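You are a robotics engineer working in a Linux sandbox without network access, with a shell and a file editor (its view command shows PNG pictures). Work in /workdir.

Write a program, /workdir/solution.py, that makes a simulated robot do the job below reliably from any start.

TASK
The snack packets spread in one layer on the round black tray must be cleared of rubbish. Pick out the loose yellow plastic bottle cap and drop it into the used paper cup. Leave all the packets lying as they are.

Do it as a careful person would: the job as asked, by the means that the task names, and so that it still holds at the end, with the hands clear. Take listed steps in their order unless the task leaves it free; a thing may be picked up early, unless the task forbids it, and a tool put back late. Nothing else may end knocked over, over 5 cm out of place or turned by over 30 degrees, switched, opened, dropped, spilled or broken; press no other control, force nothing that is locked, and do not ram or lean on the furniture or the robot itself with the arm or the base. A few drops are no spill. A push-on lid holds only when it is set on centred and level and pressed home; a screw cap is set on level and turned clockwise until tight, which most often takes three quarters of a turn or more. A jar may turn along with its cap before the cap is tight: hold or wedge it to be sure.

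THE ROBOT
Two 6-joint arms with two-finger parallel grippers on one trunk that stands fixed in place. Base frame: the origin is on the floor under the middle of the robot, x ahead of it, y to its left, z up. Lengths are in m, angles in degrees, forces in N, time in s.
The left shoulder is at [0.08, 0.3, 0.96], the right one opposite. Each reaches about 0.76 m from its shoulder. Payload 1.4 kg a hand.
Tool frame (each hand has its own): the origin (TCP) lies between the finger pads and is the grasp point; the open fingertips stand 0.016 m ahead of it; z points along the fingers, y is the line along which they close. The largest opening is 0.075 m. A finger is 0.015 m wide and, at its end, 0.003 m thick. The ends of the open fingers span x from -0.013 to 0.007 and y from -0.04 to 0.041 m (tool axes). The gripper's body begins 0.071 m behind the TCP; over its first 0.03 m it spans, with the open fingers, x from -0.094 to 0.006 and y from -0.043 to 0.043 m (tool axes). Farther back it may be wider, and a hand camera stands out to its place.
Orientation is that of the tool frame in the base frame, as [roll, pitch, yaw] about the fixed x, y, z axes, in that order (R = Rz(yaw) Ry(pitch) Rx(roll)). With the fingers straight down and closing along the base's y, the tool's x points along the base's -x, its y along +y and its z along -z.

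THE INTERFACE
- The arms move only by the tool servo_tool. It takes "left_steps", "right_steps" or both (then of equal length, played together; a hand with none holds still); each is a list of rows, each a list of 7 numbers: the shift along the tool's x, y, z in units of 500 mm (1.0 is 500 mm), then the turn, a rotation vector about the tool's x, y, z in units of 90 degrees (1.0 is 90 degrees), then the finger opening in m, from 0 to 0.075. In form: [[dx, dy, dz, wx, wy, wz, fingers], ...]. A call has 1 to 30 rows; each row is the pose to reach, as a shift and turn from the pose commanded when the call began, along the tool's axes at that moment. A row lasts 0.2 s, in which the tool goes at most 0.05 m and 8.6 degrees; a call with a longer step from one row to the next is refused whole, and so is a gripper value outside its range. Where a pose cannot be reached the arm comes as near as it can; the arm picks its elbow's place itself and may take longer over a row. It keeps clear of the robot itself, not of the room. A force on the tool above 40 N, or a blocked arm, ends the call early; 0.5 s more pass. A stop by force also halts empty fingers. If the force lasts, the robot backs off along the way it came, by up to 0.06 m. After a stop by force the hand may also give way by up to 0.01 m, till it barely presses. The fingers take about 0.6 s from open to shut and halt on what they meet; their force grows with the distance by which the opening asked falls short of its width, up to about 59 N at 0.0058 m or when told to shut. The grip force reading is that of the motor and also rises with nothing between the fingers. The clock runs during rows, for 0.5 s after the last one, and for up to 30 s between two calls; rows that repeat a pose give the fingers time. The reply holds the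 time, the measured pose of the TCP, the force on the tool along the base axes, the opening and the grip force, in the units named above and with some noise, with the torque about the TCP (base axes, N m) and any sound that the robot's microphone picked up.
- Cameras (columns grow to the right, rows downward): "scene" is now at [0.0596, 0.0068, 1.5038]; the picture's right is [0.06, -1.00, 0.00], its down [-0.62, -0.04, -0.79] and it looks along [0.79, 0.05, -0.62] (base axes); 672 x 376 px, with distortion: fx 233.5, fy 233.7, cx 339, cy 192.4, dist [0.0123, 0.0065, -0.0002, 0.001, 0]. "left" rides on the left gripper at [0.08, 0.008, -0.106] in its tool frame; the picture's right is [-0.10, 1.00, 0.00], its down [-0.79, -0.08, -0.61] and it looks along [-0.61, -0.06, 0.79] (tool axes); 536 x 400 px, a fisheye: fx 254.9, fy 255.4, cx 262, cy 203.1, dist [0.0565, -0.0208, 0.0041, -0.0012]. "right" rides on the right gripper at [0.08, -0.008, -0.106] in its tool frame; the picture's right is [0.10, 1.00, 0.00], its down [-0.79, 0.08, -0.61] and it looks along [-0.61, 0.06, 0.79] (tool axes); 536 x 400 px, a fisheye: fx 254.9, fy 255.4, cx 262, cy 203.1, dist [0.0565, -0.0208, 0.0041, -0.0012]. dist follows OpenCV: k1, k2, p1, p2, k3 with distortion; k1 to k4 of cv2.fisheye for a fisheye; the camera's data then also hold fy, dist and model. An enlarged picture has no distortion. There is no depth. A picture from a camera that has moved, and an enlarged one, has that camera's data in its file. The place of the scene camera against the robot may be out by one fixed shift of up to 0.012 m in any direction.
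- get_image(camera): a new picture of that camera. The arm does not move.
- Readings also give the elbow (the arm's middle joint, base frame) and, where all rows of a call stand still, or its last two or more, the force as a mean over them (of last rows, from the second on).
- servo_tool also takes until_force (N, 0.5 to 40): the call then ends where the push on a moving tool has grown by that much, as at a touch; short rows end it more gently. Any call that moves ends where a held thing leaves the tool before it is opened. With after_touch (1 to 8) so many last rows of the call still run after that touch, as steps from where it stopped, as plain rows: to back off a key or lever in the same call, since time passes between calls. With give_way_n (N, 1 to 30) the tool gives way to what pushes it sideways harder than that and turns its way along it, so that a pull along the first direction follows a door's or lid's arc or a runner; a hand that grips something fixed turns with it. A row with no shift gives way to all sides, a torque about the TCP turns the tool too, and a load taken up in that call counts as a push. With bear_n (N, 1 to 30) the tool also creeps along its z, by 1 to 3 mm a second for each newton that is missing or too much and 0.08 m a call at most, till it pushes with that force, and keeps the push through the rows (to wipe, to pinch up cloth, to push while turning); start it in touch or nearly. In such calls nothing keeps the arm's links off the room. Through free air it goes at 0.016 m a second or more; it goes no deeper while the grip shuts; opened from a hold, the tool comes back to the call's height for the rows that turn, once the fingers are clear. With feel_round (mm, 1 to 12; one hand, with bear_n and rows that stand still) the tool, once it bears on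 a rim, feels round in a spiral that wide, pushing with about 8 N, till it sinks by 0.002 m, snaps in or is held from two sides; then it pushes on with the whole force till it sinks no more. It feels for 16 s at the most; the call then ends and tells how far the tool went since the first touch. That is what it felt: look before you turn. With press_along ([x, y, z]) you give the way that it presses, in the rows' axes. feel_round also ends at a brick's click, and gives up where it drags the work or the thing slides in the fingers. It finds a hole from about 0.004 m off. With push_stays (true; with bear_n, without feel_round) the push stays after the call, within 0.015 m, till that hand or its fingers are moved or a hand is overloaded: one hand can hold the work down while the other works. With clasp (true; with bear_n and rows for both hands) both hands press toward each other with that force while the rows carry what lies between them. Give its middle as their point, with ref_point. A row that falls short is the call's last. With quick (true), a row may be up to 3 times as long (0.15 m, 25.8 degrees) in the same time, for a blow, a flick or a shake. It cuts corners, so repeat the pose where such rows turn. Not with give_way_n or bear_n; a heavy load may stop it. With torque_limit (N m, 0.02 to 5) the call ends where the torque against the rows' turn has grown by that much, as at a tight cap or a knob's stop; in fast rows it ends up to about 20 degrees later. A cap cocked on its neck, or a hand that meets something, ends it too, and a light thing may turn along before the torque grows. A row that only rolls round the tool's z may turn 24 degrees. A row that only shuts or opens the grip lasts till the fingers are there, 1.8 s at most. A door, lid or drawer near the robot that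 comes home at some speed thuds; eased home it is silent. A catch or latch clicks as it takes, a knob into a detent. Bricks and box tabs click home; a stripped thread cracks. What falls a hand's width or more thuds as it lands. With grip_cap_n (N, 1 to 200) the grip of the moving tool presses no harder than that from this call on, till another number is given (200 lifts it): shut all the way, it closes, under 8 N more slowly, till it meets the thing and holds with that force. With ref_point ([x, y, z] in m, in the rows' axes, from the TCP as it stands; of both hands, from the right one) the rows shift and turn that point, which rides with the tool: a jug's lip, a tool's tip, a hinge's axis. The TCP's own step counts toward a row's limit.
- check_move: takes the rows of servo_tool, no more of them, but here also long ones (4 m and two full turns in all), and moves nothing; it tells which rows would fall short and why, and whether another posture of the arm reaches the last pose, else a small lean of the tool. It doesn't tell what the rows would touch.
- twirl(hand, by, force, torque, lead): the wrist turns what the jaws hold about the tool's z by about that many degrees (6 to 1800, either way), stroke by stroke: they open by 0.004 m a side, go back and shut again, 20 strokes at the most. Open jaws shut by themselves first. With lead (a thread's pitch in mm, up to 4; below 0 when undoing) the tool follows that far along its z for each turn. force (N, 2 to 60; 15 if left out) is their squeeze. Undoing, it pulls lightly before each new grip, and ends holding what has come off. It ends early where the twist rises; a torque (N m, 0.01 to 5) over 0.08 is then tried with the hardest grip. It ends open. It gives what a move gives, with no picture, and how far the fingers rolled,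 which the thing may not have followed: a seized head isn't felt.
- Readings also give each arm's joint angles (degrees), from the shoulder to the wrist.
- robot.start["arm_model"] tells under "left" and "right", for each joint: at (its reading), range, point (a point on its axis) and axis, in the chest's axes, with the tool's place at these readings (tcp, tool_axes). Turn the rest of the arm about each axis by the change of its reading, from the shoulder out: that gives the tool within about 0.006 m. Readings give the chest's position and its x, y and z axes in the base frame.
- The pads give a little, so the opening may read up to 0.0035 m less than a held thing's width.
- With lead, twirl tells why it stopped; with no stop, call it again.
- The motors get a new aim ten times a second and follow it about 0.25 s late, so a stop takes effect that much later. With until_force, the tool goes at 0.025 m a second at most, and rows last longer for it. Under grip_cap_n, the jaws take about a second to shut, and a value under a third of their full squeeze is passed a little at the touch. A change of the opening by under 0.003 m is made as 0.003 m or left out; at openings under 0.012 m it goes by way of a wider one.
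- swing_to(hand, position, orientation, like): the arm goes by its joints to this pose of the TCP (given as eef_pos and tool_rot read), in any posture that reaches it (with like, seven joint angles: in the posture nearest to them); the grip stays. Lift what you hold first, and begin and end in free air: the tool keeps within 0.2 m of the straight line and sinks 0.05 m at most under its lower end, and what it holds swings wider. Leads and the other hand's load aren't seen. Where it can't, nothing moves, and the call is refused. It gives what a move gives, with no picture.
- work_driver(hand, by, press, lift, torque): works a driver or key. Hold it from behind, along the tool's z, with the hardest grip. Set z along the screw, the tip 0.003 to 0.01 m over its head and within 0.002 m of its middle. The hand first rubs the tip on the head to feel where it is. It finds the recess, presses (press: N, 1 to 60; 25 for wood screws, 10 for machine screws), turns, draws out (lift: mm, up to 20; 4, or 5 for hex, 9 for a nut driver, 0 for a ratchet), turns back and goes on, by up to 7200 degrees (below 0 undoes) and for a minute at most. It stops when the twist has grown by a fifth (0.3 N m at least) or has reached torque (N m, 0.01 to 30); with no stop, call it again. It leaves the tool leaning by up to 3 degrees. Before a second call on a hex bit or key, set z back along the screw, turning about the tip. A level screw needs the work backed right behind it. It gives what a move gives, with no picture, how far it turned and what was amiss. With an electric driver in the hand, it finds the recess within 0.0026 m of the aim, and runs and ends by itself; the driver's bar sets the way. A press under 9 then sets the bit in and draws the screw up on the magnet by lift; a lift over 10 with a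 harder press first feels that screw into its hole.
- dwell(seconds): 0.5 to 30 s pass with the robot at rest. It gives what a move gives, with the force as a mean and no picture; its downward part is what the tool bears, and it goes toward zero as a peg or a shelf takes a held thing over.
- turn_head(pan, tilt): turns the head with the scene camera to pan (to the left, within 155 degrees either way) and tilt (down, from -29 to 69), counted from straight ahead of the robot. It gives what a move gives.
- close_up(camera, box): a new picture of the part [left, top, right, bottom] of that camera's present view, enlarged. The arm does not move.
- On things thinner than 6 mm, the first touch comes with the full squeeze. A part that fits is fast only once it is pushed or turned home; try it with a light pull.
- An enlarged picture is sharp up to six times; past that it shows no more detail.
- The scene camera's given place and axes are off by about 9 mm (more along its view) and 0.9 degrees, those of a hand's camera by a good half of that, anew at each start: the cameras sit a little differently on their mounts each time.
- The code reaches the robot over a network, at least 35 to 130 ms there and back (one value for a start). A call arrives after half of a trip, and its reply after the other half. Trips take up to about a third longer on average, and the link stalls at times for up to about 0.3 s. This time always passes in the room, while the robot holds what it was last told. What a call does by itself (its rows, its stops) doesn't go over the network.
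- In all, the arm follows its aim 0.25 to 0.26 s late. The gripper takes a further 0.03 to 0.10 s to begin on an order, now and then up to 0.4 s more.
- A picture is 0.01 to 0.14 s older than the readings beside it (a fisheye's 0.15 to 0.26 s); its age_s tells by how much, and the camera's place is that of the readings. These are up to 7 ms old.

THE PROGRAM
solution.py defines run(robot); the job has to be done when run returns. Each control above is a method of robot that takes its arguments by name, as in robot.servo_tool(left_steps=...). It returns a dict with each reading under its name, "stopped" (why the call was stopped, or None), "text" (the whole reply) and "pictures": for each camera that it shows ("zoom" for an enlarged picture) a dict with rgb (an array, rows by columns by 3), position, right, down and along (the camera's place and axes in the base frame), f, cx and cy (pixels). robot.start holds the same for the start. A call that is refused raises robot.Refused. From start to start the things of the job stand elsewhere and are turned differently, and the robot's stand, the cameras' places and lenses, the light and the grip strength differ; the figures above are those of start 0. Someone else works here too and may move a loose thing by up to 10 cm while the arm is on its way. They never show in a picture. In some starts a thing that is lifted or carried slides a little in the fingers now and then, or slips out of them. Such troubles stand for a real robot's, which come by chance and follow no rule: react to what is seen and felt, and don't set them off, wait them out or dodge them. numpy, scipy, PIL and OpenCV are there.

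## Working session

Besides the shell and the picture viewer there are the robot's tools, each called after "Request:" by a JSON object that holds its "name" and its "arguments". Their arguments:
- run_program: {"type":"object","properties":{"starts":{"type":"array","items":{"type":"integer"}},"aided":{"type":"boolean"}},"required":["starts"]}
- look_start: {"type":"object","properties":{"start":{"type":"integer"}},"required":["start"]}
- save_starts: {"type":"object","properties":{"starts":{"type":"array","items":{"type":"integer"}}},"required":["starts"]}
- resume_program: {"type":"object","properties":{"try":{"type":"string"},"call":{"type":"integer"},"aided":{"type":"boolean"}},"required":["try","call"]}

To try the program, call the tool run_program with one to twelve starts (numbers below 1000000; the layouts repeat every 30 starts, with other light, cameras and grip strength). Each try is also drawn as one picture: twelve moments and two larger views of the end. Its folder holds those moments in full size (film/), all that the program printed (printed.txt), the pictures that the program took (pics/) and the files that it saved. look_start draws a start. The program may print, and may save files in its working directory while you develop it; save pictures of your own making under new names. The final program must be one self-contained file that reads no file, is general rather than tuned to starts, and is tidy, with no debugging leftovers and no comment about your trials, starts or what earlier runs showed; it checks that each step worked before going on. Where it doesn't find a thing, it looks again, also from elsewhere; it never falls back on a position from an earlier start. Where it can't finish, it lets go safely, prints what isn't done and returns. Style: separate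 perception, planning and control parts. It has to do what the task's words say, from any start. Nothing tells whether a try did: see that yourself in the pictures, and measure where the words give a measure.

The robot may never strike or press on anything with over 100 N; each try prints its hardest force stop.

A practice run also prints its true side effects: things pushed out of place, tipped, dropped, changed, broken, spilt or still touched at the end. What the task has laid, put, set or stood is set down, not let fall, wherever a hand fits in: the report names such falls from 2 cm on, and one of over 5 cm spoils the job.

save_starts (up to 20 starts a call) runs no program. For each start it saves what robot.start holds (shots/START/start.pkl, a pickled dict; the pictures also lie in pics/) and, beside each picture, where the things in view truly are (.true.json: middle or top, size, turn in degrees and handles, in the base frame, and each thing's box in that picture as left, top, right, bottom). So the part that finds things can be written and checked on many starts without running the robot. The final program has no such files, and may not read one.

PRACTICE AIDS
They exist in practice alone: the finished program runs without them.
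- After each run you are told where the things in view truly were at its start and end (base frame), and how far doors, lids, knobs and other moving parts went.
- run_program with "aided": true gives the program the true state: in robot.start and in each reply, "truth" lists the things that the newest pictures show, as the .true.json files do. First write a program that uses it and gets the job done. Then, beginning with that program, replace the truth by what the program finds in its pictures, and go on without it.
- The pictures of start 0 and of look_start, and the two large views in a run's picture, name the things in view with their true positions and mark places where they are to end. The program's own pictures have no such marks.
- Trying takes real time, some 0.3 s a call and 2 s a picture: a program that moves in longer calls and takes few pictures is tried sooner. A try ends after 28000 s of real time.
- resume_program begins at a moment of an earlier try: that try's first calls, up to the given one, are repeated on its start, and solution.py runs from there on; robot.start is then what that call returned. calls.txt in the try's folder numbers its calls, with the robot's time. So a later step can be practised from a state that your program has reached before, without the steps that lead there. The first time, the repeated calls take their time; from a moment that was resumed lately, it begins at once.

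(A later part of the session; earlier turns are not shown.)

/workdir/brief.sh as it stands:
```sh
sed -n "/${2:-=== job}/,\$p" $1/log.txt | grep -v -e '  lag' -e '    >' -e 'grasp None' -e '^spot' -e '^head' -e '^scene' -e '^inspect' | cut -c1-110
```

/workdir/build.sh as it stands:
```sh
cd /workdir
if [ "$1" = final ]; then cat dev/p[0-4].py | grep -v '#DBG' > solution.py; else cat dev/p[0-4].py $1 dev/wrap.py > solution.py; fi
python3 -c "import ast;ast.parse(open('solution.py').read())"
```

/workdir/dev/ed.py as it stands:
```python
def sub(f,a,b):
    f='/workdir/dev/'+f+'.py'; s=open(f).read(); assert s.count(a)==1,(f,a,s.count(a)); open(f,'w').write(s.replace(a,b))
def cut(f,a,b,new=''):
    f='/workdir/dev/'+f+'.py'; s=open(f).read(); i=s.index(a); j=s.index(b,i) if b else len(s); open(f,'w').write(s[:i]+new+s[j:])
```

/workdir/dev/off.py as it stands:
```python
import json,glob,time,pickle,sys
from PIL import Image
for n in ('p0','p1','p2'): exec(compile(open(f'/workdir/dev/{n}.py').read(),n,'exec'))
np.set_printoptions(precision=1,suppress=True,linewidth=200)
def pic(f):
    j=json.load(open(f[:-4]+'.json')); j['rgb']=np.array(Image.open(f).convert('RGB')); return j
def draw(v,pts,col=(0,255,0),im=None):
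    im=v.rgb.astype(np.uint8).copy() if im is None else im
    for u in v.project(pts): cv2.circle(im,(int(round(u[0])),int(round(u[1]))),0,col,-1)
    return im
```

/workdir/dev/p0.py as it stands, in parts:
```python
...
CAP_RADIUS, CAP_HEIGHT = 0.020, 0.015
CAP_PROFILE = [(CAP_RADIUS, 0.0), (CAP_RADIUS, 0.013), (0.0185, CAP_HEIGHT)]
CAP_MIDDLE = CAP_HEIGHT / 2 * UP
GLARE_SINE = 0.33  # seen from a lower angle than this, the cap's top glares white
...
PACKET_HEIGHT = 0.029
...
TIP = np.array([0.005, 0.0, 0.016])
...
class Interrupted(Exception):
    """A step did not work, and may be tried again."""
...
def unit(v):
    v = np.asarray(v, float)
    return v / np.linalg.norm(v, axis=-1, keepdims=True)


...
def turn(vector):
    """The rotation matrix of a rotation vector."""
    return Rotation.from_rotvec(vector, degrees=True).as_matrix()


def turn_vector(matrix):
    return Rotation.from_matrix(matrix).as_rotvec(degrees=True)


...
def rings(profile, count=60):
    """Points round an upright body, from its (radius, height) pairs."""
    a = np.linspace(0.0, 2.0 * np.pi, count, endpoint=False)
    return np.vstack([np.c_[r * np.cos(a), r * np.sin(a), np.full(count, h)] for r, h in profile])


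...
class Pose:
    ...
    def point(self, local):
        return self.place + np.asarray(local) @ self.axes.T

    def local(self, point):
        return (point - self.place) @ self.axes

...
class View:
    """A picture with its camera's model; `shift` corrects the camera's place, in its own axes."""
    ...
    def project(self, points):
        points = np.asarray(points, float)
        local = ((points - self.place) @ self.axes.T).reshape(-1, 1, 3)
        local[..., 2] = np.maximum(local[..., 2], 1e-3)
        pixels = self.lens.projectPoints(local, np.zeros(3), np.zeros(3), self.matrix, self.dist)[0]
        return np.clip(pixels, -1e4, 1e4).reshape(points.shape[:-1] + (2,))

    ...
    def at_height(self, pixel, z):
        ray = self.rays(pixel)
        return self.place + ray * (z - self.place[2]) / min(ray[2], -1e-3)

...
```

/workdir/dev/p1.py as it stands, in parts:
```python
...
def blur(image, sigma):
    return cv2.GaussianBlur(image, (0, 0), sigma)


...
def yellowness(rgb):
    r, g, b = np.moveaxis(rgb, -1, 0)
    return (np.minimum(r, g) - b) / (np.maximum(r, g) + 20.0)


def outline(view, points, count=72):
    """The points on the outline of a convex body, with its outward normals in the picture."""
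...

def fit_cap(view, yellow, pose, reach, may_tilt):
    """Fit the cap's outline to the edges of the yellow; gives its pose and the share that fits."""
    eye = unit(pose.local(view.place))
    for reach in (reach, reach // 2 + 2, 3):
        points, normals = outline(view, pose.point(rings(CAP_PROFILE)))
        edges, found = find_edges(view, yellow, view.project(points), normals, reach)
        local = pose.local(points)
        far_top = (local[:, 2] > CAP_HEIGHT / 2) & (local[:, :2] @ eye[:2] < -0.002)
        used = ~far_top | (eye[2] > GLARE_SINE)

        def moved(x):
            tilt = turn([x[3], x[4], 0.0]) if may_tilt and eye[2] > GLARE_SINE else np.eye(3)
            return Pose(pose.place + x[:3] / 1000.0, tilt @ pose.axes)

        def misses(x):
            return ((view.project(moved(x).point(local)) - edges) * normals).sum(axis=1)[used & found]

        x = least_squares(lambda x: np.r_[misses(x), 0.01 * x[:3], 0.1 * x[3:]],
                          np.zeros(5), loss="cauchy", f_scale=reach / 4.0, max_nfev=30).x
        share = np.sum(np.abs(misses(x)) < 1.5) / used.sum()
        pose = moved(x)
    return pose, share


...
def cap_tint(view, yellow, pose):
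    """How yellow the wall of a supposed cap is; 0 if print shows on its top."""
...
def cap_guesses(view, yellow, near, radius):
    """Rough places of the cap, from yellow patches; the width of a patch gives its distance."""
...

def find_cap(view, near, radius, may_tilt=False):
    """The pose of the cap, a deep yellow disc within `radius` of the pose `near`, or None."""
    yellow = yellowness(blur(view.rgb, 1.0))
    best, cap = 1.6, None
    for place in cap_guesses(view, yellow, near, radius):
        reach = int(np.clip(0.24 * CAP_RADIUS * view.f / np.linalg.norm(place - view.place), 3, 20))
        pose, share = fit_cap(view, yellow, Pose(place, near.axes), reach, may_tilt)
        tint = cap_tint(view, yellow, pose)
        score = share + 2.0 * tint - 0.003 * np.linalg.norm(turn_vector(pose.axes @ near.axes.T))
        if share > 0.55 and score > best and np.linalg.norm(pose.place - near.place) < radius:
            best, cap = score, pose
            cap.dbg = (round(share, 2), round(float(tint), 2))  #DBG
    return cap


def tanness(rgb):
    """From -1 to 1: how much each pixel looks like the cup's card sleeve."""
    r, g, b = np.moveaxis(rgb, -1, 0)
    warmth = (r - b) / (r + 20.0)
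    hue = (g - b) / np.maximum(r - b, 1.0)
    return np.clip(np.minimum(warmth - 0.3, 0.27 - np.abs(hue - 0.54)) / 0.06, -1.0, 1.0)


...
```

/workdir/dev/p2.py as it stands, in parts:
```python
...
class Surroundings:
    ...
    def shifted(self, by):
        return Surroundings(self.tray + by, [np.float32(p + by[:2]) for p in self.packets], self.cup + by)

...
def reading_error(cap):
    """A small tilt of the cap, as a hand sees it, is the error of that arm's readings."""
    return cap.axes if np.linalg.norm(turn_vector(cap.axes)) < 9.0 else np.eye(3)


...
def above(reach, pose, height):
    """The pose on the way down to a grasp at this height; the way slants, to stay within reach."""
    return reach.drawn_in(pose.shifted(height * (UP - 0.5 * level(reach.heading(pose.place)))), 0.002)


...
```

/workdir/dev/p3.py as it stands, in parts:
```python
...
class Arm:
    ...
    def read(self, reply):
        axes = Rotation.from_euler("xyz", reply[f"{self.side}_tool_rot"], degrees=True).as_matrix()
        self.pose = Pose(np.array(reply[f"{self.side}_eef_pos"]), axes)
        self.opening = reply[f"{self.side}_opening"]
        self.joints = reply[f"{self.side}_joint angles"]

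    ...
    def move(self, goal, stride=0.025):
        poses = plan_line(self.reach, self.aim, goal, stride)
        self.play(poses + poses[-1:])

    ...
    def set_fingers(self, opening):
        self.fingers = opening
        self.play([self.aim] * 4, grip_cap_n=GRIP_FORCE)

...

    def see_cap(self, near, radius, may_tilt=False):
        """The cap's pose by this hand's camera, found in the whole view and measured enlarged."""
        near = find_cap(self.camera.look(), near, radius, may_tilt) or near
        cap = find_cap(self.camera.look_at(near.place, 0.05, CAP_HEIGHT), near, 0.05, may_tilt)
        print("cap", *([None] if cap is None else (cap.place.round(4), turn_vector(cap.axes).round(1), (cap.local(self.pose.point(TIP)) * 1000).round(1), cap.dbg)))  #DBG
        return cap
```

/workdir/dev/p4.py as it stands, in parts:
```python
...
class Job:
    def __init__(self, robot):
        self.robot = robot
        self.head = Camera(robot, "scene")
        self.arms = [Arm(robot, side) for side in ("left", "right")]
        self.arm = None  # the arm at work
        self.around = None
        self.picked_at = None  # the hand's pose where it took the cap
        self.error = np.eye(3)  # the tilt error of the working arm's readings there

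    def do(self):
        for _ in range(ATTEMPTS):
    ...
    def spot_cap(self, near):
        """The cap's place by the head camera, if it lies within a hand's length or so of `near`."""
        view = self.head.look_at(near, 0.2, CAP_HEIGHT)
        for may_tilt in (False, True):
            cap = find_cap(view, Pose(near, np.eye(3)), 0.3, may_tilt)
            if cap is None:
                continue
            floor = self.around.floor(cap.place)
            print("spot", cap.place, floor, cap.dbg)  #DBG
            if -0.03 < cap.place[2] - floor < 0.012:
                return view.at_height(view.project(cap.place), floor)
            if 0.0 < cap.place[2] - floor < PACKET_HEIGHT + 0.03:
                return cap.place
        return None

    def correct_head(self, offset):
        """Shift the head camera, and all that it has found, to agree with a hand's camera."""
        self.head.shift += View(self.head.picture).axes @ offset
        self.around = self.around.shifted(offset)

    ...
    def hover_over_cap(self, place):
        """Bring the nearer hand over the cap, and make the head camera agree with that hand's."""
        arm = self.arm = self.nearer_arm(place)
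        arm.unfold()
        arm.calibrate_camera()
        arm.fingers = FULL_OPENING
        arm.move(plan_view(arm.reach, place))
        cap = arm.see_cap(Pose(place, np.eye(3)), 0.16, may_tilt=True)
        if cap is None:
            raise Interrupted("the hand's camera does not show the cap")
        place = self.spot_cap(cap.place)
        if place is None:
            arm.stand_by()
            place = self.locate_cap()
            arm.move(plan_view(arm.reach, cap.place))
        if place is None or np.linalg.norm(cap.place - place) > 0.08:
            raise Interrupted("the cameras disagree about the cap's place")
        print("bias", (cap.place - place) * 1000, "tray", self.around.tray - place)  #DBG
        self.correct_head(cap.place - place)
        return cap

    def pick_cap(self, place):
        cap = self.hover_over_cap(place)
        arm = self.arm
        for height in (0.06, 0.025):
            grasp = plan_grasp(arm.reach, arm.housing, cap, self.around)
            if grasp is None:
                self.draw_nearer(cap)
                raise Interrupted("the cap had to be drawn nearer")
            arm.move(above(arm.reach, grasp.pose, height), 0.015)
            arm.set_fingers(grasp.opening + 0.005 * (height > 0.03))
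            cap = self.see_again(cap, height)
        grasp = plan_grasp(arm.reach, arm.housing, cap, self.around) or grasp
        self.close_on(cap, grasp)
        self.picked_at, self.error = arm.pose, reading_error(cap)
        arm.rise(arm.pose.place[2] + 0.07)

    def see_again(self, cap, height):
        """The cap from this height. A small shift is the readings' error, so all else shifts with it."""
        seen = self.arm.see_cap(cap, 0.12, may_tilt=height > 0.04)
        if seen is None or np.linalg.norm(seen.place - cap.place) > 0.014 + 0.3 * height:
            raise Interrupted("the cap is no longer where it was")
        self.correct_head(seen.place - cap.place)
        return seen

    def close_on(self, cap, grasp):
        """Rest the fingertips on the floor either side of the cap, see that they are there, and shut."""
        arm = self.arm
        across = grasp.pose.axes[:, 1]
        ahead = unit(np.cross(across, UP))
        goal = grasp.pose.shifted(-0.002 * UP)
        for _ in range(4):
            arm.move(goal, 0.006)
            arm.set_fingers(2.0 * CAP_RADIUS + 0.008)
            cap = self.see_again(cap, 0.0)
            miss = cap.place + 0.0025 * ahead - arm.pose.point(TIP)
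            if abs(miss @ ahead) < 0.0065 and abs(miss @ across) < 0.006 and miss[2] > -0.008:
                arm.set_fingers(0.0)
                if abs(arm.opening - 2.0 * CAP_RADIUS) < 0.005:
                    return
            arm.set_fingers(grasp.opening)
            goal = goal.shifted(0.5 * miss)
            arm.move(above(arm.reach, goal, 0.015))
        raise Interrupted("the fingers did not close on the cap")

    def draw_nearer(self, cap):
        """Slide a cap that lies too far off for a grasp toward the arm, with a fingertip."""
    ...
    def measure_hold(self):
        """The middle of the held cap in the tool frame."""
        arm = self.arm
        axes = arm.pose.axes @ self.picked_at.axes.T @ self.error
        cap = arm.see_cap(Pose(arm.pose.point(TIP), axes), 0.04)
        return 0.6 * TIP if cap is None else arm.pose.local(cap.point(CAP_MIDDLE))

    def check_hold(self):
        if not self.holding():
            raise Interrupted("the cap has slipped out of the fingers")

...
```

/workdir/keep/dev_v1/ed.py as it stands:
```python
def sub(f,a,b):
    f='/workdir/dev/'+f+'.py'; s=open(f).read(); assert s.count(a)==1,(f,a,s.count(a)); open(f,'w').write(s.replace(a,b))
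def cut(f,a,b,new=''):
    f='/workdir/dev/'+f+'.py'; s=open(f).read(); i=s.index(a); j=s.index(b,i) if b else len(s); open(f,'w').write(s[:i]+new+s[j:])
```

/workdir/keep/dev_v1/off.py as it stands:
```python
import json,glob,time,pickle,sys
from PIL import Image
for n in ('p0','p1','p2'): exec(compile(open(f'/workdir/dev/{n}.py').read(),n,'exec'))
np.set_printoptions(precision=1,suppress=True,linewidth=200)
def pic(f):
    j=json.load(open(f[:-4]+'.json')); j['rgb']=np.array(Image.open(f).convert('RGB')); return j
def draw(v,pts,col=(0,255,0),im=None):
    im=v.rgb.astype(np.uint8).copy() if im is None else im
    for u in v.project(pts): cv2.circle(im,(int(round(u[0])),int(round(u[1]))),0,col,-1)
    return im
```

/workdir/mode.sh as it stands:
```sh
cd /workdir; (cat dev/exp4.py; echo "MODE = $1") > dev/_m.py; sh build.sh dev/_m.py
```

View /tmp/m.png

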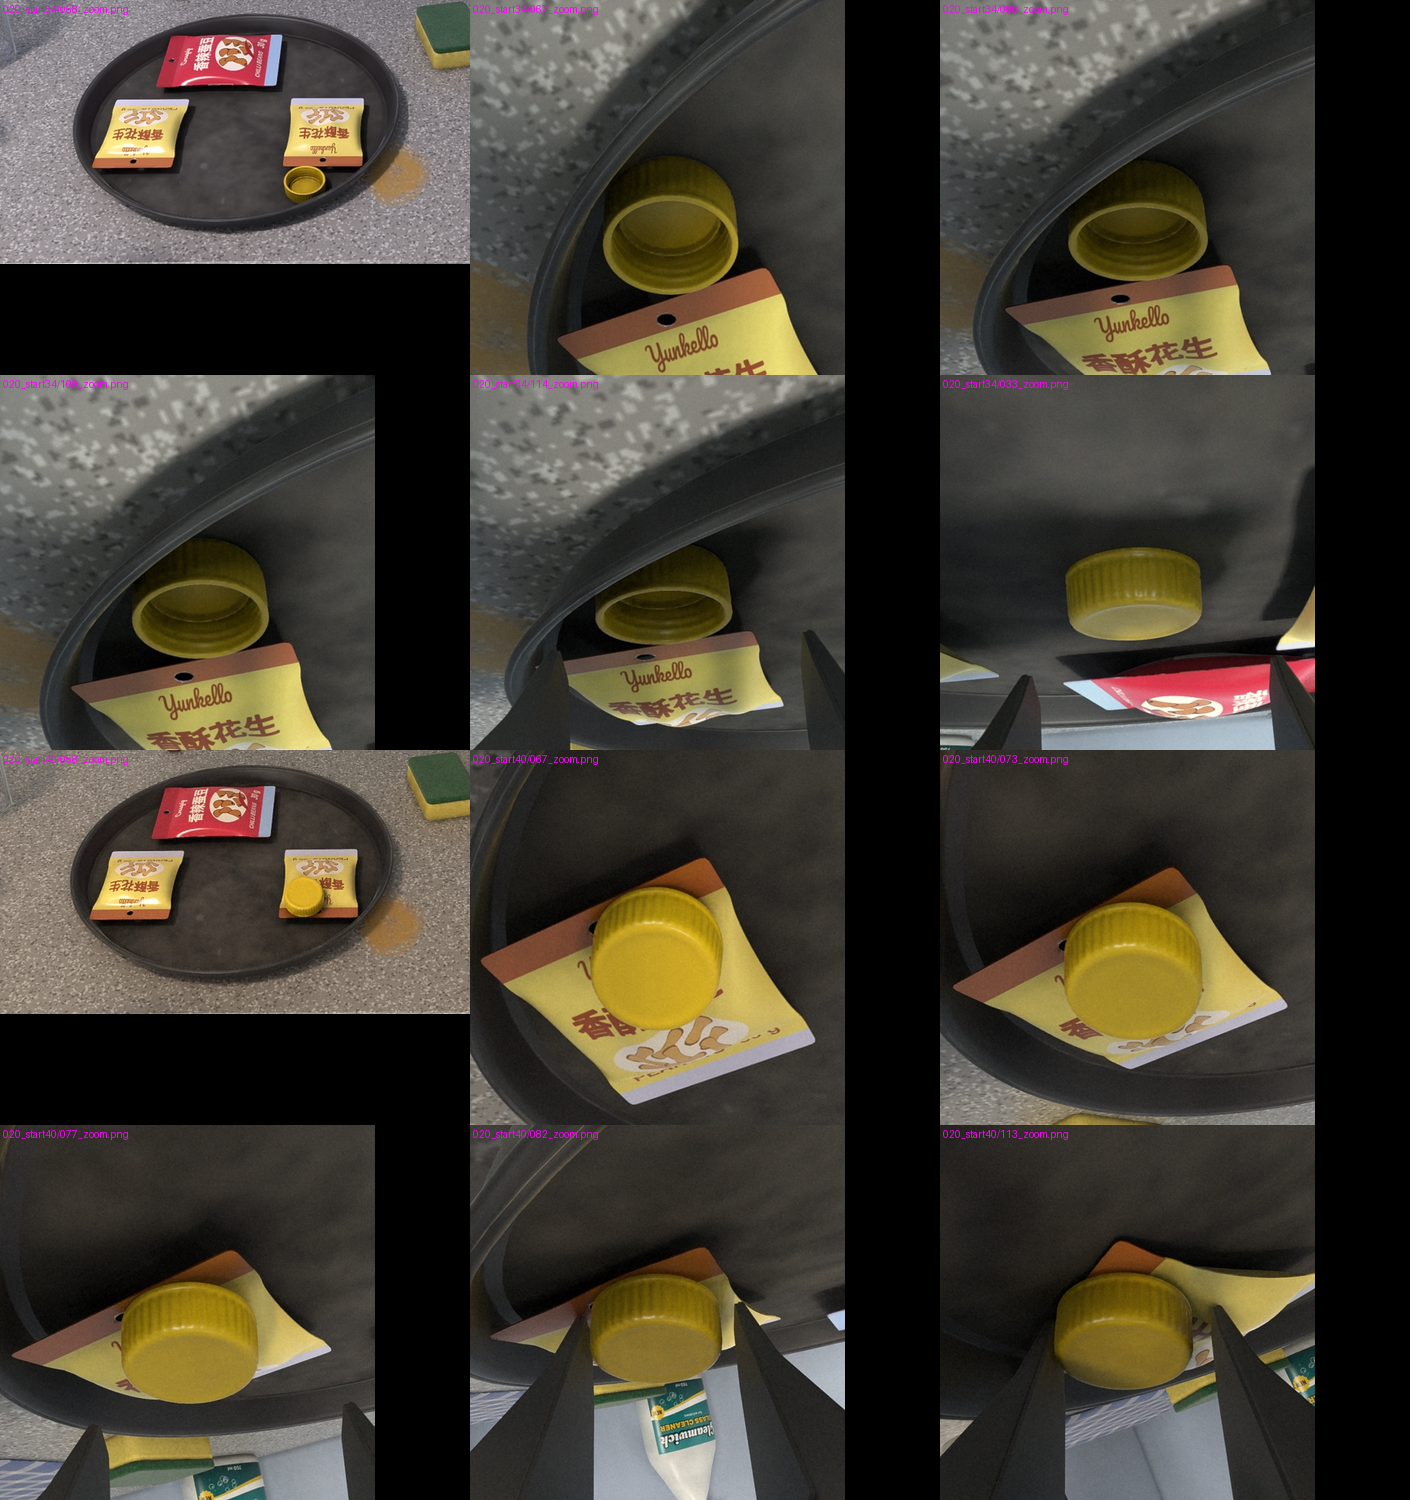

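```bash
cd /workdir && cat > dev/t20.py <<'E'
exec(open('/workdir/dev/off.py').read())
UPR=list(CAP_PROFILE); INV=[(r,CAP_HEIGHT-h) for r,h in UPR]
INV2=[(0.0185,0),(0.02,0.002),(0.02,0.013),(0.0195,0.015)]
UP2=[(r,CAP_HEIGHT-h) for r,h in INV2]
cases={34:((0.62,0.0619,0.9233),(2,1,0)),35:((0.61,0.086,0.9186),(0.5,1.6,0)),39:((0.666,0.124,0.927),(-1.9,-.6,0)),33:((0.63,0.028,0.93),(-4,8,0)),40:((0.658,0.057,0.937),(2,-17,0)),41:((0.668,0.057,0.941),(-3,-23,-1))}
for s,(p,t) in cases.items():
    fs=sorted(glob.glob(f'runs/020_start{s}/pics/*_zoom.png'))
    fs=[f for f in fs if 64<int(f.split('/')[-1][:3])<116]
    for f in fs:
        v=View(pic(f))
        if v.place[2]>1.3: continue
        y=yellowness(blur(v.rgb,1.0)); near=Pose(np.array(p),turn(t))
        reach=int(np.clip(0.24*CAP_RADIUS*v.f/np.linalg.norm(near.place-v.place),3,20))
        out=f'{s} {f[-12:-9]} e{unit(near.local(v.place))[2]:.2f}'
        for n,P in (('U',UPR),('U2',UP2),('I',INV),('I2',INV2)):
            CAP_PROFILE=P
            q,sh=fit_cap(v,y,near,reach,False)
            out+=f' | {n} {sh:.2f} {cap_tint(v,y,q):.2f} {(q.place-near.place)*1000}'
        print(out)
E
python3 dev/t20.py
```

```text
34 067 e0.64 | U 0.74 0.54 [-1.7 -2.3  2.2] | U2 0.69 0.53 [-2.5 -1.9  2.8] | I 0.79 0.52 [-1.8 -2.2  0.9] | I2 0.69 0.52 [-3.4 -1.3  2.7]
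34 080 e0.55 | U 0.64 0.47 [-2.8 -3.4  1. ] | U2 0.64 0.46 [-4.5 -3.   1.9] | I 0.64 0.45 [-2.5 -3.4 -0.2] | I2 0.61 0.45 [-4.4 -2.8  1.2]
34 096 e0.65 | U 0.72 0.51 [-1.8 -2.3  2.4] | U2 0.69 0.51 [-2.4 -2.   2.9] | I 0.79 0.48 [-1.8 -2.2  1. ] | I2 0.69 0.48 [-3.7 -1.2  3.1]
34 109 e0.56 | U 0.65 0.50 [-2.9 -3.5  0.6] | U2 0.64 0.51 [-2.6 -3.6  0.4] | I 0.64 0.49 [-2.1 -3.7 -0.9] | I2 0.61 0.49 [-3.6 -3.3  0.3]
34 114 e0.44 | U 0.50 0.45 [-2.5 -3.5 -0.1] | U2 0.51 0.45 [-2.9 -3.4  0. ] | I 0.60 0.44 [-2.6 -3.4 -1. ] | I2 0.56 0.45 [-3.7 -3.1 -0.3]
35 067 e0.67 | U 0.81 0.54 [-6.   2.7  3.4] | U2 0.86 0.53 [-7.3  3.3  4.5] | I 0.89 0.53 [-6.5  3.   2.3] | I2 0.75 0.53 [-8.3  3.8  4.5]
35 073 e0.56 | U 0.54 0.50 [-6.2 -0.  -0.1] | U2 0.58 0.50 [-7.4  0.   0.6] | I 0.68 0.48 [-7.3  0.  -0.5] | I2 0.60 0.48 [-8.  -0.   0.3]
35 077 e0.46 | U 0.46 -0.03 [-5.2  3.   0.1] | U2 0.46 -0.03 [-5.2  3.   0. ] | I 0.57 -0.03 [-4.6  3.  -0.9] | I2 0.57 -0.03 [-5.   3.  -0.5]
35 094 e0.67 | U 0.85 0.54 [-5.6  2.4  3.1] | U2 0.88 0.54 [-7.   3.   4.3] | I 0.88 0.53 [-6.3  2.7  2.3] | I2 0.76 0.53 [-8.1  3.5  4.4]
35 100 e0.56 | U 0.53 0.49 [-6.2  0.4  0.3] | U2 0.61 0.48 [-7.2  0.4  0.9] | I 0.67 0.48 [-7.   0.4 -0.2] | I2 0.61 0.48 [-7.4  0.4  0.4]
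35 104 e0.46 | U 0.44 -0.01 [-5.5  2.   0.3] | U2 0.46 -0.01 [-5.6  2.   0.4] | I 0.58 -0.03 [-5.3  2.  -0.4] | I2 0.56 -0.03 [-5.6  2.  -0.1]
35 109 e0.33 | U 0.04 -0.01 [14.8  9.3 -5. ] | U2 0.04 -0.01 [-11.8  -1.9   1.6] | I 0.02 -0.01 [-0.4  1.4 -2.6] | I2 0.08 -0.01 [-13.1  -1.3   1.6]
39 066 e0.63 | U 0.71 0.64 [10.3 -4.5 -0.7] | U2 0.81 0.64 [ 8.7 -3.9  0.3] | I 0.90 0.63 [ 9.4 -4.2 -1.3] | I2 0.82 0.63 [ 7.4 -3.5  0.4]
39 072 e0.54 | U 0.74 0.63 [10.9 -2.2 -1.6] | U2 0.81 0.63 [ 9.8 -1.8 -1.1] | I 0.89 0.62 [10.1 -1.9 -2.1] | I2 0.83 0.62 [ 8.7 -1.4 -1.2]
39 076 e0.44 | U 0.76 0.62 [10.7 -0.3 -3.4] | U2 0.82 0.62 [ 9.8  0.  -3.2] | I 0.94 0.62 [ 9.8  0.  -3.8] | I2 0.88 0.61 [ 8.8  0.4 -3.2]
39 081 e0.30 | U 0.73 0.60 [11.6  0.3 -4. ] | U2 0.83 0.59 [11.3  0.3 -4.1] | I 0.96 0.59 [11.5  0.3 -4.6] | I2 0.94 0.59 [10.9  0.5 -4.3]
39 086 e0.55 | U 0.00 0.00 [0. 0. 0.] | U2 0.00 0.00 [0. 0. 0.] | I 0.00 0.00 [0. 0. 0.] | I2 0.00 0.00 [0. 0. 0.]
39 091 e0.30 | U 0.00 -0.12 [0. 0. 0.] | U2 nan -0.12 [0. 0. 0.] | I nan -0.12 [0. 0. 0.] | I2 0.00 -0.12 [0. 0. 0.]
33 067 e0.53 | U 0.83 0.64 [-8.3 -0.4 -1.3] | U2 0.43 0.64 [-2.5 -2.8 -6.1] | I 0.31 0.64 [  5.2  -6.6 -12.5] | I2 0.35 0.64 [  4.5  -6.3 -11.9]
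33 073 e0.38 | U 0.75 0.61 [-6.6 -2.2 -2.8] | U2 0.85 0.61 [-8.1 -1.8 -2. ] | I 0.32 0.61 [-9.4 -1.8  0.1] | I2 0.35 0.61 [-9.5 -1.7  0.1]
33 077 e0.24 | U 0.65 0.57 [-5.8 -0.3 -0.8] | U2 0.78 0.57 [-5.8 -0.3 -1. ] | I 0.89 0.57 [-5.9 -0.3 -1.4] | I2 0.83 0.57 [-6.1 -0.3 -1.3]
33 082 e0.07 | U 0.74 0.52 [-3.1 -1.  -0.5] | U2 0.78 0.52 [-3.1 -1.  -0.5] | I 0.86 0.52 [-3.5 -1.  -0.5] | I2 0.85 0.52 [-3.4 -1.1 -0.5]
33 087 e0.38 | U 0.26 0.32 [ 36.7  -1.9 -20.1] | U2 0.24 0.28 [ 38.3  -1.8 -21.3] | I 0.32 0.21 [ 39.4  -1.9 -22.5] | I2 0.32 0.22 [ 38.1  -1.7 -21.7]
33 093 e0.40 | U 0.00 -0.23 [0. 0. 0.] | U2 0.00 -0.23 [0. 0. 0.] | I 0.00 -0.23 [0. 0. 0.] | I2 0.00 -0.23 [0. 0. 0.]
40 067 e0.78 | U 0.90 0.64 [-8.3  9.8  4.1] | U2 0.86 0.64 [-10.6  10.8   5.7] | I 0.51 0.65 [ 1.7  5.8 -4.5] | I2 0.18 0.58 [ 37.8 -13.5 -27.9]
40 073 e0.69 | U 0.90 0.64 [-9.2  4.9  3.3] | U2 0.86 0.64 [-10.6   5.6   3.9] | I 0.85 0.64 [-9.8  5.4  2.4] | I2 0.76 0.64 [-10.8   5.8   3.2]
40 077 e0.60 | U 0.94 0.64 [-10.    4.    3.5] | U2 0.83 0.64 [-11.3   4.6   3.8] | I 0.76 0.63 [-10.5   4.4   2.6] | I2 0.75 0.64 [-11.2   4.8   3.1]
40 082 e0.44 | U 0.40 0.61 [-13.2   4.3  -1.2] | U2 0.38 0.62 [-13.    4.2  -0.7] | I 0.32 0.61 [-12.8   4.3  -1.6] | I2 0.32 0.61 [-12.7   4.2  -1.3]
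40 098 e0.74 | U 0.19 0.57 [-1.1  1.4 -1.2] | U2 0.26 0.57 [-6.3  3.5  2.5] | I 0.21 0.57 [-7.1  3.8  2.3] | I2 0.19 0.57 [-0.6  1.7 -3. ]
40 104 e0.65 | U 0.21 0.57 [-0.9 -3.3 -1.8] | U2 0.29 0.57 [-0.7 -5.9 -3.7] | I 0.22 0.57 [-1.5 -2.1 -2. ] | I2 0.19 0.57 [-2.4 -1.7 -1.4]
40 108 e0.55 | U 0.54 0.63 [-11.3   7.6  -0.7] | U2 0.40 0.63 [-11.6   7.9  -0.5] | I 0.36 0.63 [-7.4  3.8 -2.9] | I2 0.38 0.63 [-8.3  4.6 -2.4]
40 113 e0.40 | U 0.35 0.48 [  5.9 -11.7  -6.1] | U2 0.33 0.49 [  4.9 -10.3  -5.8] | I 0.36 0.49 [  5.5 -11.2  -6.5] | I2 0.33 0.48 [  4.3 -10.   -6.2]
41 067 e0.83 | U 0.85 0.60 [-3.2  2.  -0. ] | U2 0.79 0.60 [-5.2  2.9  1.2] | I 0.85 0.59 [-2.5  1.9 -1.8] | I2 0.92 0.59 [-4.3  2.6 -0.3]
41 073 e0.76 | U 0.89 0.61 [-3.7  3.8 -0.4] | U2 0.83 0.60 [-5.3  4.5  0.2] | I 0.85 0.60 [-3.5  3.9 -1.9] | I2 0.90 0.60 [-4.6  4.2 -1.1]
41 078 e0.65 | U 0.93 0.62 [-5.1  3.6 -0.9] | U2 0.85 0.62 [-6.5  4.2 -0.6] | I 0.79 0.61 [-5.8  4.  -1.8] | I2 0.71 0.61 [-6.8  4.4 -1.3]
41 082 e0.57 | U 0.93 0.61 [-5.5  4.9 -1.7] | U2 0.85 0.61 [-6.7  5.4 -1.7] | I 0.72 0.60 [-6.4  5.2 -2.6] | I2 0.68 0.60 [-7.3  5.6 -2.2]
41 087 e0.77 | U 0.28 0.39 [ 21.2 -13.6 -11.4] | U2 0.17 0.39 [12.9 -6.8 -6.5] | I 0.26 0.39 [16.2 -9.5 -9.2] | I2 0.26 0.39 [ 18.7 -12.2 -11. ]
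41 092 e0.26 | U 0.00 0.02 [0. 0. 0.] | U2 0.00 0.02 [0. 0. 0.] | I 0.00 0.02 [0. 0. 0.] | I2 0.00 0.02 [0. 0. 0.]
41 102 e0.66 | U 0.08 0.00 [-312.2  211.9  123.6] | U2 0.10 0.00 [-304.2  206.4  120.3] | I 0.10 0.00 [-305.5  206.2  119.6] | I2 0.10 0.00 [-304.5  206.1  119.7]p1:72: RuntimeWarning: invalid value encountered in scalar divide
```

```bash
cd /workdir && grep -h '^cap \[' runs/010_*/log.txt runs/011_*/log.txt runs/01[2-9]_*/log.txt | sed 's/.*(\(.*\),.*/\1/' | sort | uniq -c | tr '\n' ';'; grep -h -c 'cap None' runs/01[01]_*/log.txt | tr '\n' ' '; grep -h bias runs/018_start32/log.txt runs/016_start32/log.txt; ls dev; ls shots
```

```text
      1 0.63;      2 0.67;      2 0.72;      1 0.76;      1 0.79;      2 0.8;      3 0.82;      7 0.84;      6 0.86;     13 0.88;      7 0.9;      7 0.92;      4 0.93;     11 0.94;     17 0.96;     25 0.97;     14 0.98;     49 0.99;     82 1.0;0 0 0 0 0 0 0 0 0 0 0 0 0 0 0 0 bias [ 15.4201  -0.0046 -26.4986] tray [ 0.0399 -0.0109 -0.004 ]
bias [ 6.6081  9.0549 12.6834] tray [0.1316 0.1825 0.    ]
bias [ 15.6612  -0.4428 -26.5962] tray [ 0.0386 -0.0108 -0.004 ]
bias [ 5.8496  8.3615 12.2869] tray [0.1288 0.183  0.    ]
_m.py
ed.py
exp1.py
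exp2.py
exp3.py
exp4.py
exp5.py
lib0.py
off.py
p0.py
p1.py
p2.py
p3.py
p4.py
t1.py
t2.py
t20.py
t3.py
t4.py
t5.py
t6.py
t7.py
t8.py
tips.py
wrap.py
0
1
10
11
12
13
14
15
16
17
18
19
2
3
4
5
6
7
8
9
```

```bash
cd /workdir && mkdir -p keep/dev_v2 && cp dev/p?.py keep/dev_v2/ && python3 - <<'E'
exec(open('dev/ed.py').read())
sub('p0','''CAP_PROFILE = [(CAP_RADIUS, 0.0), (CAP_RADIUS, 0.013), (0.0185, CAP_HEIGHT)]
''','''CAP_UPRIGHT = [(CAP_RADIUS, 0.0), (CAP_RADIUS, 0.013), (0.0185, CAP_HEIGHT)]
CAP_UPTURNED = [(radius, CAP_HEIGHT - height) for radius, height in CAP_UPRIGHT]
''')
sub('p1','def fit_cap(view, yellow, pose, reach, may_tilt):','def fit_cap(view, yellow, pose, profile, may_tilt):')
sub('p1','''    for reach in (reach, reach // 2 + 2, 3):
        points, normals = outline(view, pose.point(rings(CAP_PROFILE)))''','''    widest = int(np.clip(0.24 * CAP_RADIUS * view.f / np.linalg.norm(pose.place - view.place), 3, 20))
    for reach in (widest, widest // 2 + 2, 3):
        points, normals = outline(view, pose.point(rings(profile)))''')
sub('p1','/ used.sum()','/ max(used.sum(), 1)')
cut('p1','def find_cap(','def tanness','''def find_cap(view, near, radius, may_tilt=False, least_share=0.55):
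    """The pose of the cap, a deep yellow disc within `radius` of the pose `near`, or None.

    At least `least_share` of its outline has to show.
    """
    yellow = yellowness(blur(view.rgb, 1.0))
    best, cap = 1.6, None
    for place, profile in product(cap_guesses(view, yellow, near, radius), (CAP_UPRIGHT, CAP_UPTURNED)):
        pose, share = fit_cap(view, yellow, Pose(place, near.axes), profile, may_tilt)
        tint = cap_tint(view, yellow, pose)
        score = share + 2.0 * tint - 0.003 * np.linalg.norm(turn_vector(pose.axes @ near.axes.T))
        if share > least_share and score > best and np.linalg.norm(pose.place - near.place) < radius:
            best, cap = score, pose
            cap.dbg = (round(share, 2), round(float(tint), 2), "U" if profile is CAP_UPRIGHT else "INV")  #DBG
    return cap


''')
sub('p3','''    def see_cap(self, near, radius, may_tilt=False):''','''    def see_cap(self, near, radius, may_tilt=False, least_share=0.7):''')
sub('p3','near, 0.05, may_tilt)','near, 0.05, may_tilt, least_share)')
sub('p4','''        self.around = None
''','''        self.guide = None  # the arm with which the head camera has been made to agree
        self.around = None
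''')
sub('p4','''        self.error = np.eye(3)  # the tilt error of the working arm's readings there
''','''        self.error = np.eye(3)  # the tilt error of the working arm's readings there
        self.hold = None  # the held cap's pose in the tool frame
''')
sub('p4','''            if -0.03 < cap.place[2] - floor < 0.012:
                return view.at_height(view.project(cap.place), floor)
            if 0.0 < cap.place[2] - floor < PACKET_HEIGHT + 0.03:
                return cap.place
''','''            if -0.03 < cap.place[2] - floor < PACKET_HEIGHT + 0.04:
                on_packet = cap.place[2] - floor > PACKET_HEIGHT / 2
                return view.at_height(view.project(cap.place), floor + on_packet * PACKET_HEIGHT / 2)
''')
sub('p4','0.16, may_tilt=True)','0.16, may_tilt=True, least_share=0.55)')
sub('p4','''        self.correct_head(cap.place - place)
        return cap''','''        if self.guide is not arm or np.linalg.norm(cap.place - place) < 0.012:
            self.correct_head(cap.place - place)
            self.guide = arm
        return cap''')
sub('p4','''        self.picked_at, self.error = arm.pose, reading_error(cap)
''','''        self.picked_at, self.error = arm.pose, reading_error(cap)
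        self.hold = Pose(TIP, arm.pose.axes.T @ cap.axes)
''')
cut('p4','    def see_again','    def close_on','''    def see_again(self, cap, height):
        """The cap from this height; if it is hidden, as behind the tray's rim, its last pose stands.

        A small shift is the readings' error, so all else shifts with it.
        """
        seen = self.arm.see_cap(cap, 0.12, may_tilt=height > 0.04) or cap
        if np.linalg.norm(seen.place - cap.place) > 0.014 + 0.3 * height:
            raise Interrupted("the cap is no longer where it was")
        self.correct_head(seen.place - cap.place)
        return seen

''')
sub('p4','''                if abs(arm.opening - 2.0 * CAP_RADIUS) < 0.005:
                    return
            arm.set_fingers(grasp.opening)
            goal = goal.shifted(0.5 * miss)
            arm.move(above(arm.reach, goal, 0.015))
''','''                if abs(arm.opening - 2.0 * CAP_RADIUS) < 0.005:
                    return
                break
            arm.set_fingers(grasp.opening)
            goal = goal.shifted(0.5 * miss)
            arm.move(above(arm.reach, goal, 0.015))
        arm.set_fingers(grasp.opening)
''')
cut('p4','''        axes = arm.pose.axes @ self.picked_at''','    def check_hold','''        cap = arm.see_cap(Pose(arm.pose.point(self.hold.place), arm.pose.axes @ self.hold.axes), 0.04,
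                          least_share=0.55)
        if cap is not None:
            self.hold = Pose(arm.pose.local(cap.place), self.hold.axes)
        return self.hold.point(CAP_MIDDLE)

''')
E
sh mode.sh '("slip",(0.66,0.06,1.01),55)'; tail -3 dev/_m.py; head -3 runs/020_start34/log.txt
```

```text
    except (Failed, robot.Refused) as why:
        job.give_up(); print("Not done", why)
MODE = ("slip",(0.66,0.06,1.01),55)
MODE ('slip', (0.66, 0.06, 1.01), 58)
=== job
head cup [ 0.6725 -0.1326  0.9223]
```

```bash
cd /workdir && sh mode.sh '("slip",(0.66,0.06,1.01),58)'
```

```text
(no output)
```

Request:
{"name": "run_program", "arguments": {"starts": [34,35,40,41], "aided": true}}

```text
start 34: the program ran to its end; ended at 179 s after 155 calls; force stops 0; side effects: used cup was pushed out of place; picture: runs/021_start34/film.png
truly, at the start (base frame, m): lid middle [0.69, 0.15, 0.921], turned 0.0 degrees; used paper cup middle [0.67, -0.15, 0.967], turned 0.0 degrees; peanut packet middle [0.691, 0.238, 0.928], turned 90.0 degrees; peanut packet middle [0.691, 0.045, 0.928], turned 90.0 degrees; bean packet middle [0.818, 0.172, 0.928], turned 1.0 degrees; tumbler middle [0.67, 0.45, 0.956], turned 0.0 degrees; kitchen scale tare button middle [0.614, 0.595, 0.929], slid to -0.0 (shut 0.0, open 0.002); round tray middle [0.733, 0.14, 0.922], turned 0.0 degrees; top counter drawer middle [0.775, 0.47, 0.778], slid to 0.0 (shut 0.0, open 0.475)
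truly, at the end (base frame, m): lid middle [0.697, -0.139, 0.922], turned -37.0 degrees; used paper cup middle [0.69, -0.14, 0.966], turned -35.0 degrees; peanut packet middle [0.692, 0.238, 0.928], turned 90.0 degrees; peanut packet middle [0.691, 0.046, 0.927]; bean packet middle [0.819, 0.172, 0.928], turned 1.0 degrees; tumbler middle [0.67, 0.45, 0.956], turned 0.0 degrees; round tray middle [0.734, 0.14, 0.922], turned 0.0 degrees
truly, parts that move: kitchen scale tare button slides from 0 (shut) to 2 (open) mm: -0 at the start, -0 to -0 on the way, -0 at the end; top counter drawer slides from 0 (shut) to 475 (open) mm: 0 at the start, 0 to 0 on the way, 0 at the end; second counter drawer slides from 0 (shut) to 475 (open) mm: 0 at the start, 0 to 0 on the way, 0 at the end; spray bottle trigger turns from 0 (shut) to 20 (open) degrees: -0 at the start, -0 to -0 on the way, -0 at the end; counter cupboard door turns from 0 (shut) to 94 (open) degrees: 0 at the start, 0 to 0 on the way, 0 at the end
The cap is in the cup.

start 35: the program ran to its end; ended at 117 s after 100 calls; force stops 0; side effects: none; picture: runs/021_start35/film.png
truly, at the start (base frame, m): lid middle [0.69, 0.15, 0.921], turned 0.0 degrees; used paper cup middle [0.67, -0.15, 0.967], turned 0.0 degrees; peanut packet middle [0.691, 0.238, 0.928], turned 90.0 degrees; peanut packet middle [0.691, 0.045, 0.928], turned 90.0 degrees; bean packet middle [0.818, 0.172, 0.928], turned 1.0 degrees; tumbler middle [0.67, 0.45, 0.956], turned 0.0 degrees; kitchen scale tare button middle [0.614, 0.595, 0.929], slid to -0.0 (shut 0.0, open 0.002); round tray middle [0.733, 0.14, 0.922], turned 0.0 degrees; top counter drawer middle [0.775, 0.47, 0.778], slid to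 0.0 (shut 0.0, open 0.475)
truly, at the end (base frame, m): lid middle [0.676, -0.155, 0.923], turned 27.0 degrees; used paper cup middle [0.671, -0.151, 0.967], turned 0.0 degrees; peanut packet middle [0.692, 0.237, 0.928], turned 90.0 degrees; peanut packet middle [0.693, 0.044, 0.927]; bean packet middle [0.82, 0.172, 0.928], turned 1.0 degrees; tumbler middle [0.67, 0.45, 0.956], turned 0.0 degrees; round tray middle [0.734, 0.14, 0.922], turned 0.0 degrees
truly, parts that move: kitchen scale tare button slides from 0 (shut) to 2 (open) mm: -0 at the start, -0 to -0 on the way, -0 at the end; top counter drawer slides from 0 (shut) to 475 (open) mm: 0 at the start, 0 to 0 on the way, 0 at the end; second counter drawer slides from 0 (shut) to 475 (open) mm: 0 at the start, 0 to 0 on the way, 0 at the end; spray bottle trigger turns from 0 (shut) to 20 (open) degrees: -0 at the start, -0 to -0 on the way, -0 at the end
The cap is in the cup.

start 40: the program ran to its end; ended at 119 s after 100 calls; force stops 0; side effects: none; picture: runs/021_start40/film.png
truly, at the start (base frame, m): lid middle [0.69, 0.15, 0.921], turned 0.0 degrees; used paper cup middle [0.67, -0.15, 0.967], turned 0.0 degrees; peanut packet middle [0.691, 0.238, 0.928], turned 90.0 degrees; peanut packet middle [0.691, 0.045, 0.928], turned 90.0 degrees; bean packet middle [0.818, 0.172, 0.928], turned 1.0 degrees; tumbler middle [0.67, 0.45, 0.956], turned 0.0 degrees; kitchen scale tare button middle [0.614, 0.595, 0.929], slid to -0.0 (shut 0.0, open 0.002); round tray middle [0.733, 0.14, 0.922], turned 0.0 degrees; top counter drawer middle [0.775, 0.47, 0.778], slid to 0.0 (shut 0.0, open 0.475)
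truly, at the end (base frame, m): lid middle [0.676, -0.156, 0.923], turned 26.0 degrees; used paper cup middle [0.671, -0.151, 0.967], turned 0.0 degrees; peanut packet middle [0.692, 0.237, 0.928], turned 90.0 degrees; peanut packet middle [0.688, 0.046, 0.927]; bean packet middle [0.819, 0.172, 0.928], turned 1.0 degrees; tumbler middle [0.67, 0.45, 0.956], turned 0.0 degrees; round tray middle [0.733, 0.14, 0.922], turned 0.0 degrees
truly, parts that move: kitchen scale tare button slides from 0 (shut) to 2 (open) mm: -0 at the start, -0 to -0 on the way, -0 at the end; top counter drawer slides from 0 (shut) to 475 (open) mm: 0 at the start, 0 to 0 on the way, 0 at the end; second counter drawer slides from 0 (shut) to 475 (open) mm: 0 at the start, 0 to 0 on the way, 0 at the end; spray bottle trigger turns from 0 (shut) to 20 (open) degrees: -0 at the start, -0 to -0 on the way, -0 at the end
The cap is in the cup.

start 41: the program ran to its end; ended at 118 s after 100 calls; force stops 0; side effects: none; picture: runs/021_start41/film.png
truly, at the start (base frame, m): lid middle [0.69, 0.15, 0.921], turned 0.0 degrees; used paper cup middle [0.67, -0.15, 0.967], turned 0.0 degrees; peanut packet middle [0.691, 0.238, 0.928], turned 90.0 degrees; peanut packet middle [0.691, 0.045, 0.928], turned 90.0 degrees; bean packet middle [0.818, 0.172, 0.928], turned 1.0 degrees; tumbler middle [0.67, 0.45, 0.956], turned 0.0 degrees; kitchen scale tare button middle [0.614, 0.595, 0.929], slid to -0.0 (shut 0.0, open 0.002); round tray middle [0.733, 0.14, 0.922], turned 0.0 degrees; top counter drawer middle [0.775, 0.47, 0.778], slid to 0.0 (shut 0.0, open 0.475)
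truly, at the end (base frame, m): lid middle [0.677, -0.152, 0.923], turned 64.0 degrees; used paper cup middle [0.671, -0.151, 0.967], turned 0.0 degrees; peanut packet middle [0.691, 0.237, 0.928], turned 90.0 degrees; peanut packet middle [0.692, 0.044, 0.926]; bean packet middle [0.818, 0.171, 0.928], turned 1.0 degrees; tumbler middle [0.67, 0.45, 0.956], turned 0.0 degrees; round tray middle [0.733, 0.14, 0.922], turned 0.0 degrees
truly, parts that move: kitchen scale tare button slides from 0 (shut) to 2 (open) mm: -0 at the start, -0 to -0 on the way, -0 at the end; top counter drawer slides from 0 (shut) to 475 (open) mm: 0 at the start, 0 to 0 on the way, 0 at the end; second counter drawer slides from 0 (shut) to 475 (open) mm: 0 at the start, 0 to 0 on the way, 0 at the end; spray bottle trigger turns from 0 (shut) to 20 (open) degrees: -0 at the start, -0 to -0 on the way, -0 at the end
The cap is in the cup.
```

```bash
cd /workdir && sh brief.sh runs/021_start34 '=== harness done'
```

```text
=== harness done
Starting afresh: the cap has slipped out of the fingers.
cap [0.6489 0.0583 0.9368] [  1.4 -14.3  -0.3] [-59.   45.8 153.7] (0.89, 0.63, 'U')
bias [ 2.2673 -1.0506  3.1216] tray [ 0.0904  0.0757 -0.0185]
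  grasp (-10, 43.4, 0.0, 0.052, 34.7, 4.2)
cap [0.6489 0.0585 0.9364] [  1.5 -14.8  -0.2] [-10.8  13.5  67.1] (0.9, 0.61, 'U')
  grasp (-50, 47.7, 0.0, 0.066, 11.2, 4.0)
cap [0.6497 0.0598 0.9363] [  1.5 -14.8  -0.2] [-4.8  2.5 32.5] (0.9, 0.62, 'U')
  grasp (-50, 47.7, 0.0, 0.066, 11.1, 4.0)
cap None
cap [0.6284 0.0321 0.9747] [  1.8 -13.9   0. ] [-5.1 41.1 19.8] (0.6, 0.59, 'U')
cap None
cup [ 0.676  -0.1556  0.9197] 0.97
miss [ 54.5888 -47.2167  -0.    ] 0.036898430280645086
cup [ 0.6706 -0.1525  0.9156] 0.96
miss [-6.4765  1.243  -0.    ] 0.04799096595766726
cup [ 0.6737 -0.1548  0.9192] 0.97
miss [ 3.2835 -3.7798 -0.    ] 0.02328560315567861
in cup 0.024424767
Starting afresh: the cap is not to be seen in the cup.
shift [ 4.9  1.8 -2.7] [-2.5 -0.8 -3.2  2.1  2.9 -3.6  2.7  2.5]
cap [ 0.6436 -0.0786  0.91  ] [-2.5 -0.2  0. ] [-71.7 -36.3 145.1] (0.82, 0.51, 'INV')
bias [-5.0198 -1.3215 -7.8383] tray [0.0913 0.2133 0.    ]
  grasp (-35, 45.8, 0.0, 0.052, 20.1, 4.6)
cap [ 0.6429 -0.0748  0.9134] [-2.7 -1.5 -0. ] [-24.9 -19.1  57.1] (0.81, 0.57, 'INV')
  grasp (-35, 45.0, 0.0, 0.052, 22.1, 4.4)
cap [ 0.6442 -0.0727  0.9132] [-2.7 -1.5 -0. ] [-12.   -9.7  25.7] (0.85, 0.56, 'INV')
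  grasp (-35, 45.5, 0.0, 0.052, 20.8, 4.4)
cap [ 0.6416 -0.0709  0.9141] [-2.7 -1.5 -0. ] [ 3.4 -3.2  2.5] (0.85, 0.52, 'INV')
cap [ 0.6054 -0.0846  0.9686] [-3.6  0.5  0.4] [ 5.6 -3.   2. ] (0.91, 0.57, 'INV')
cap [ 0.6055 -0.1578  1.0582] [ -0.5 -11.   28.1] [ 3.6 -2.1  1.3] (0.88, 0.52, 'U')
cup [ 0.7025 -0.1384  0.9046] 0.76
miss [98.3938 19.6734 -0.    ] 0.04791132043469669
cup [ 0.6998 -0.1332  0.9041] 0.89
miss [-1.852   2.9016 -0.    ] 0.046882245653974905
cup [ 0.6983 -0.1305  0.9061] 0.87
miss [-1.7865  4.1647 -0.    ] 0.0267432868594588
in cup 0.23462439
The cap is in the cup.
```

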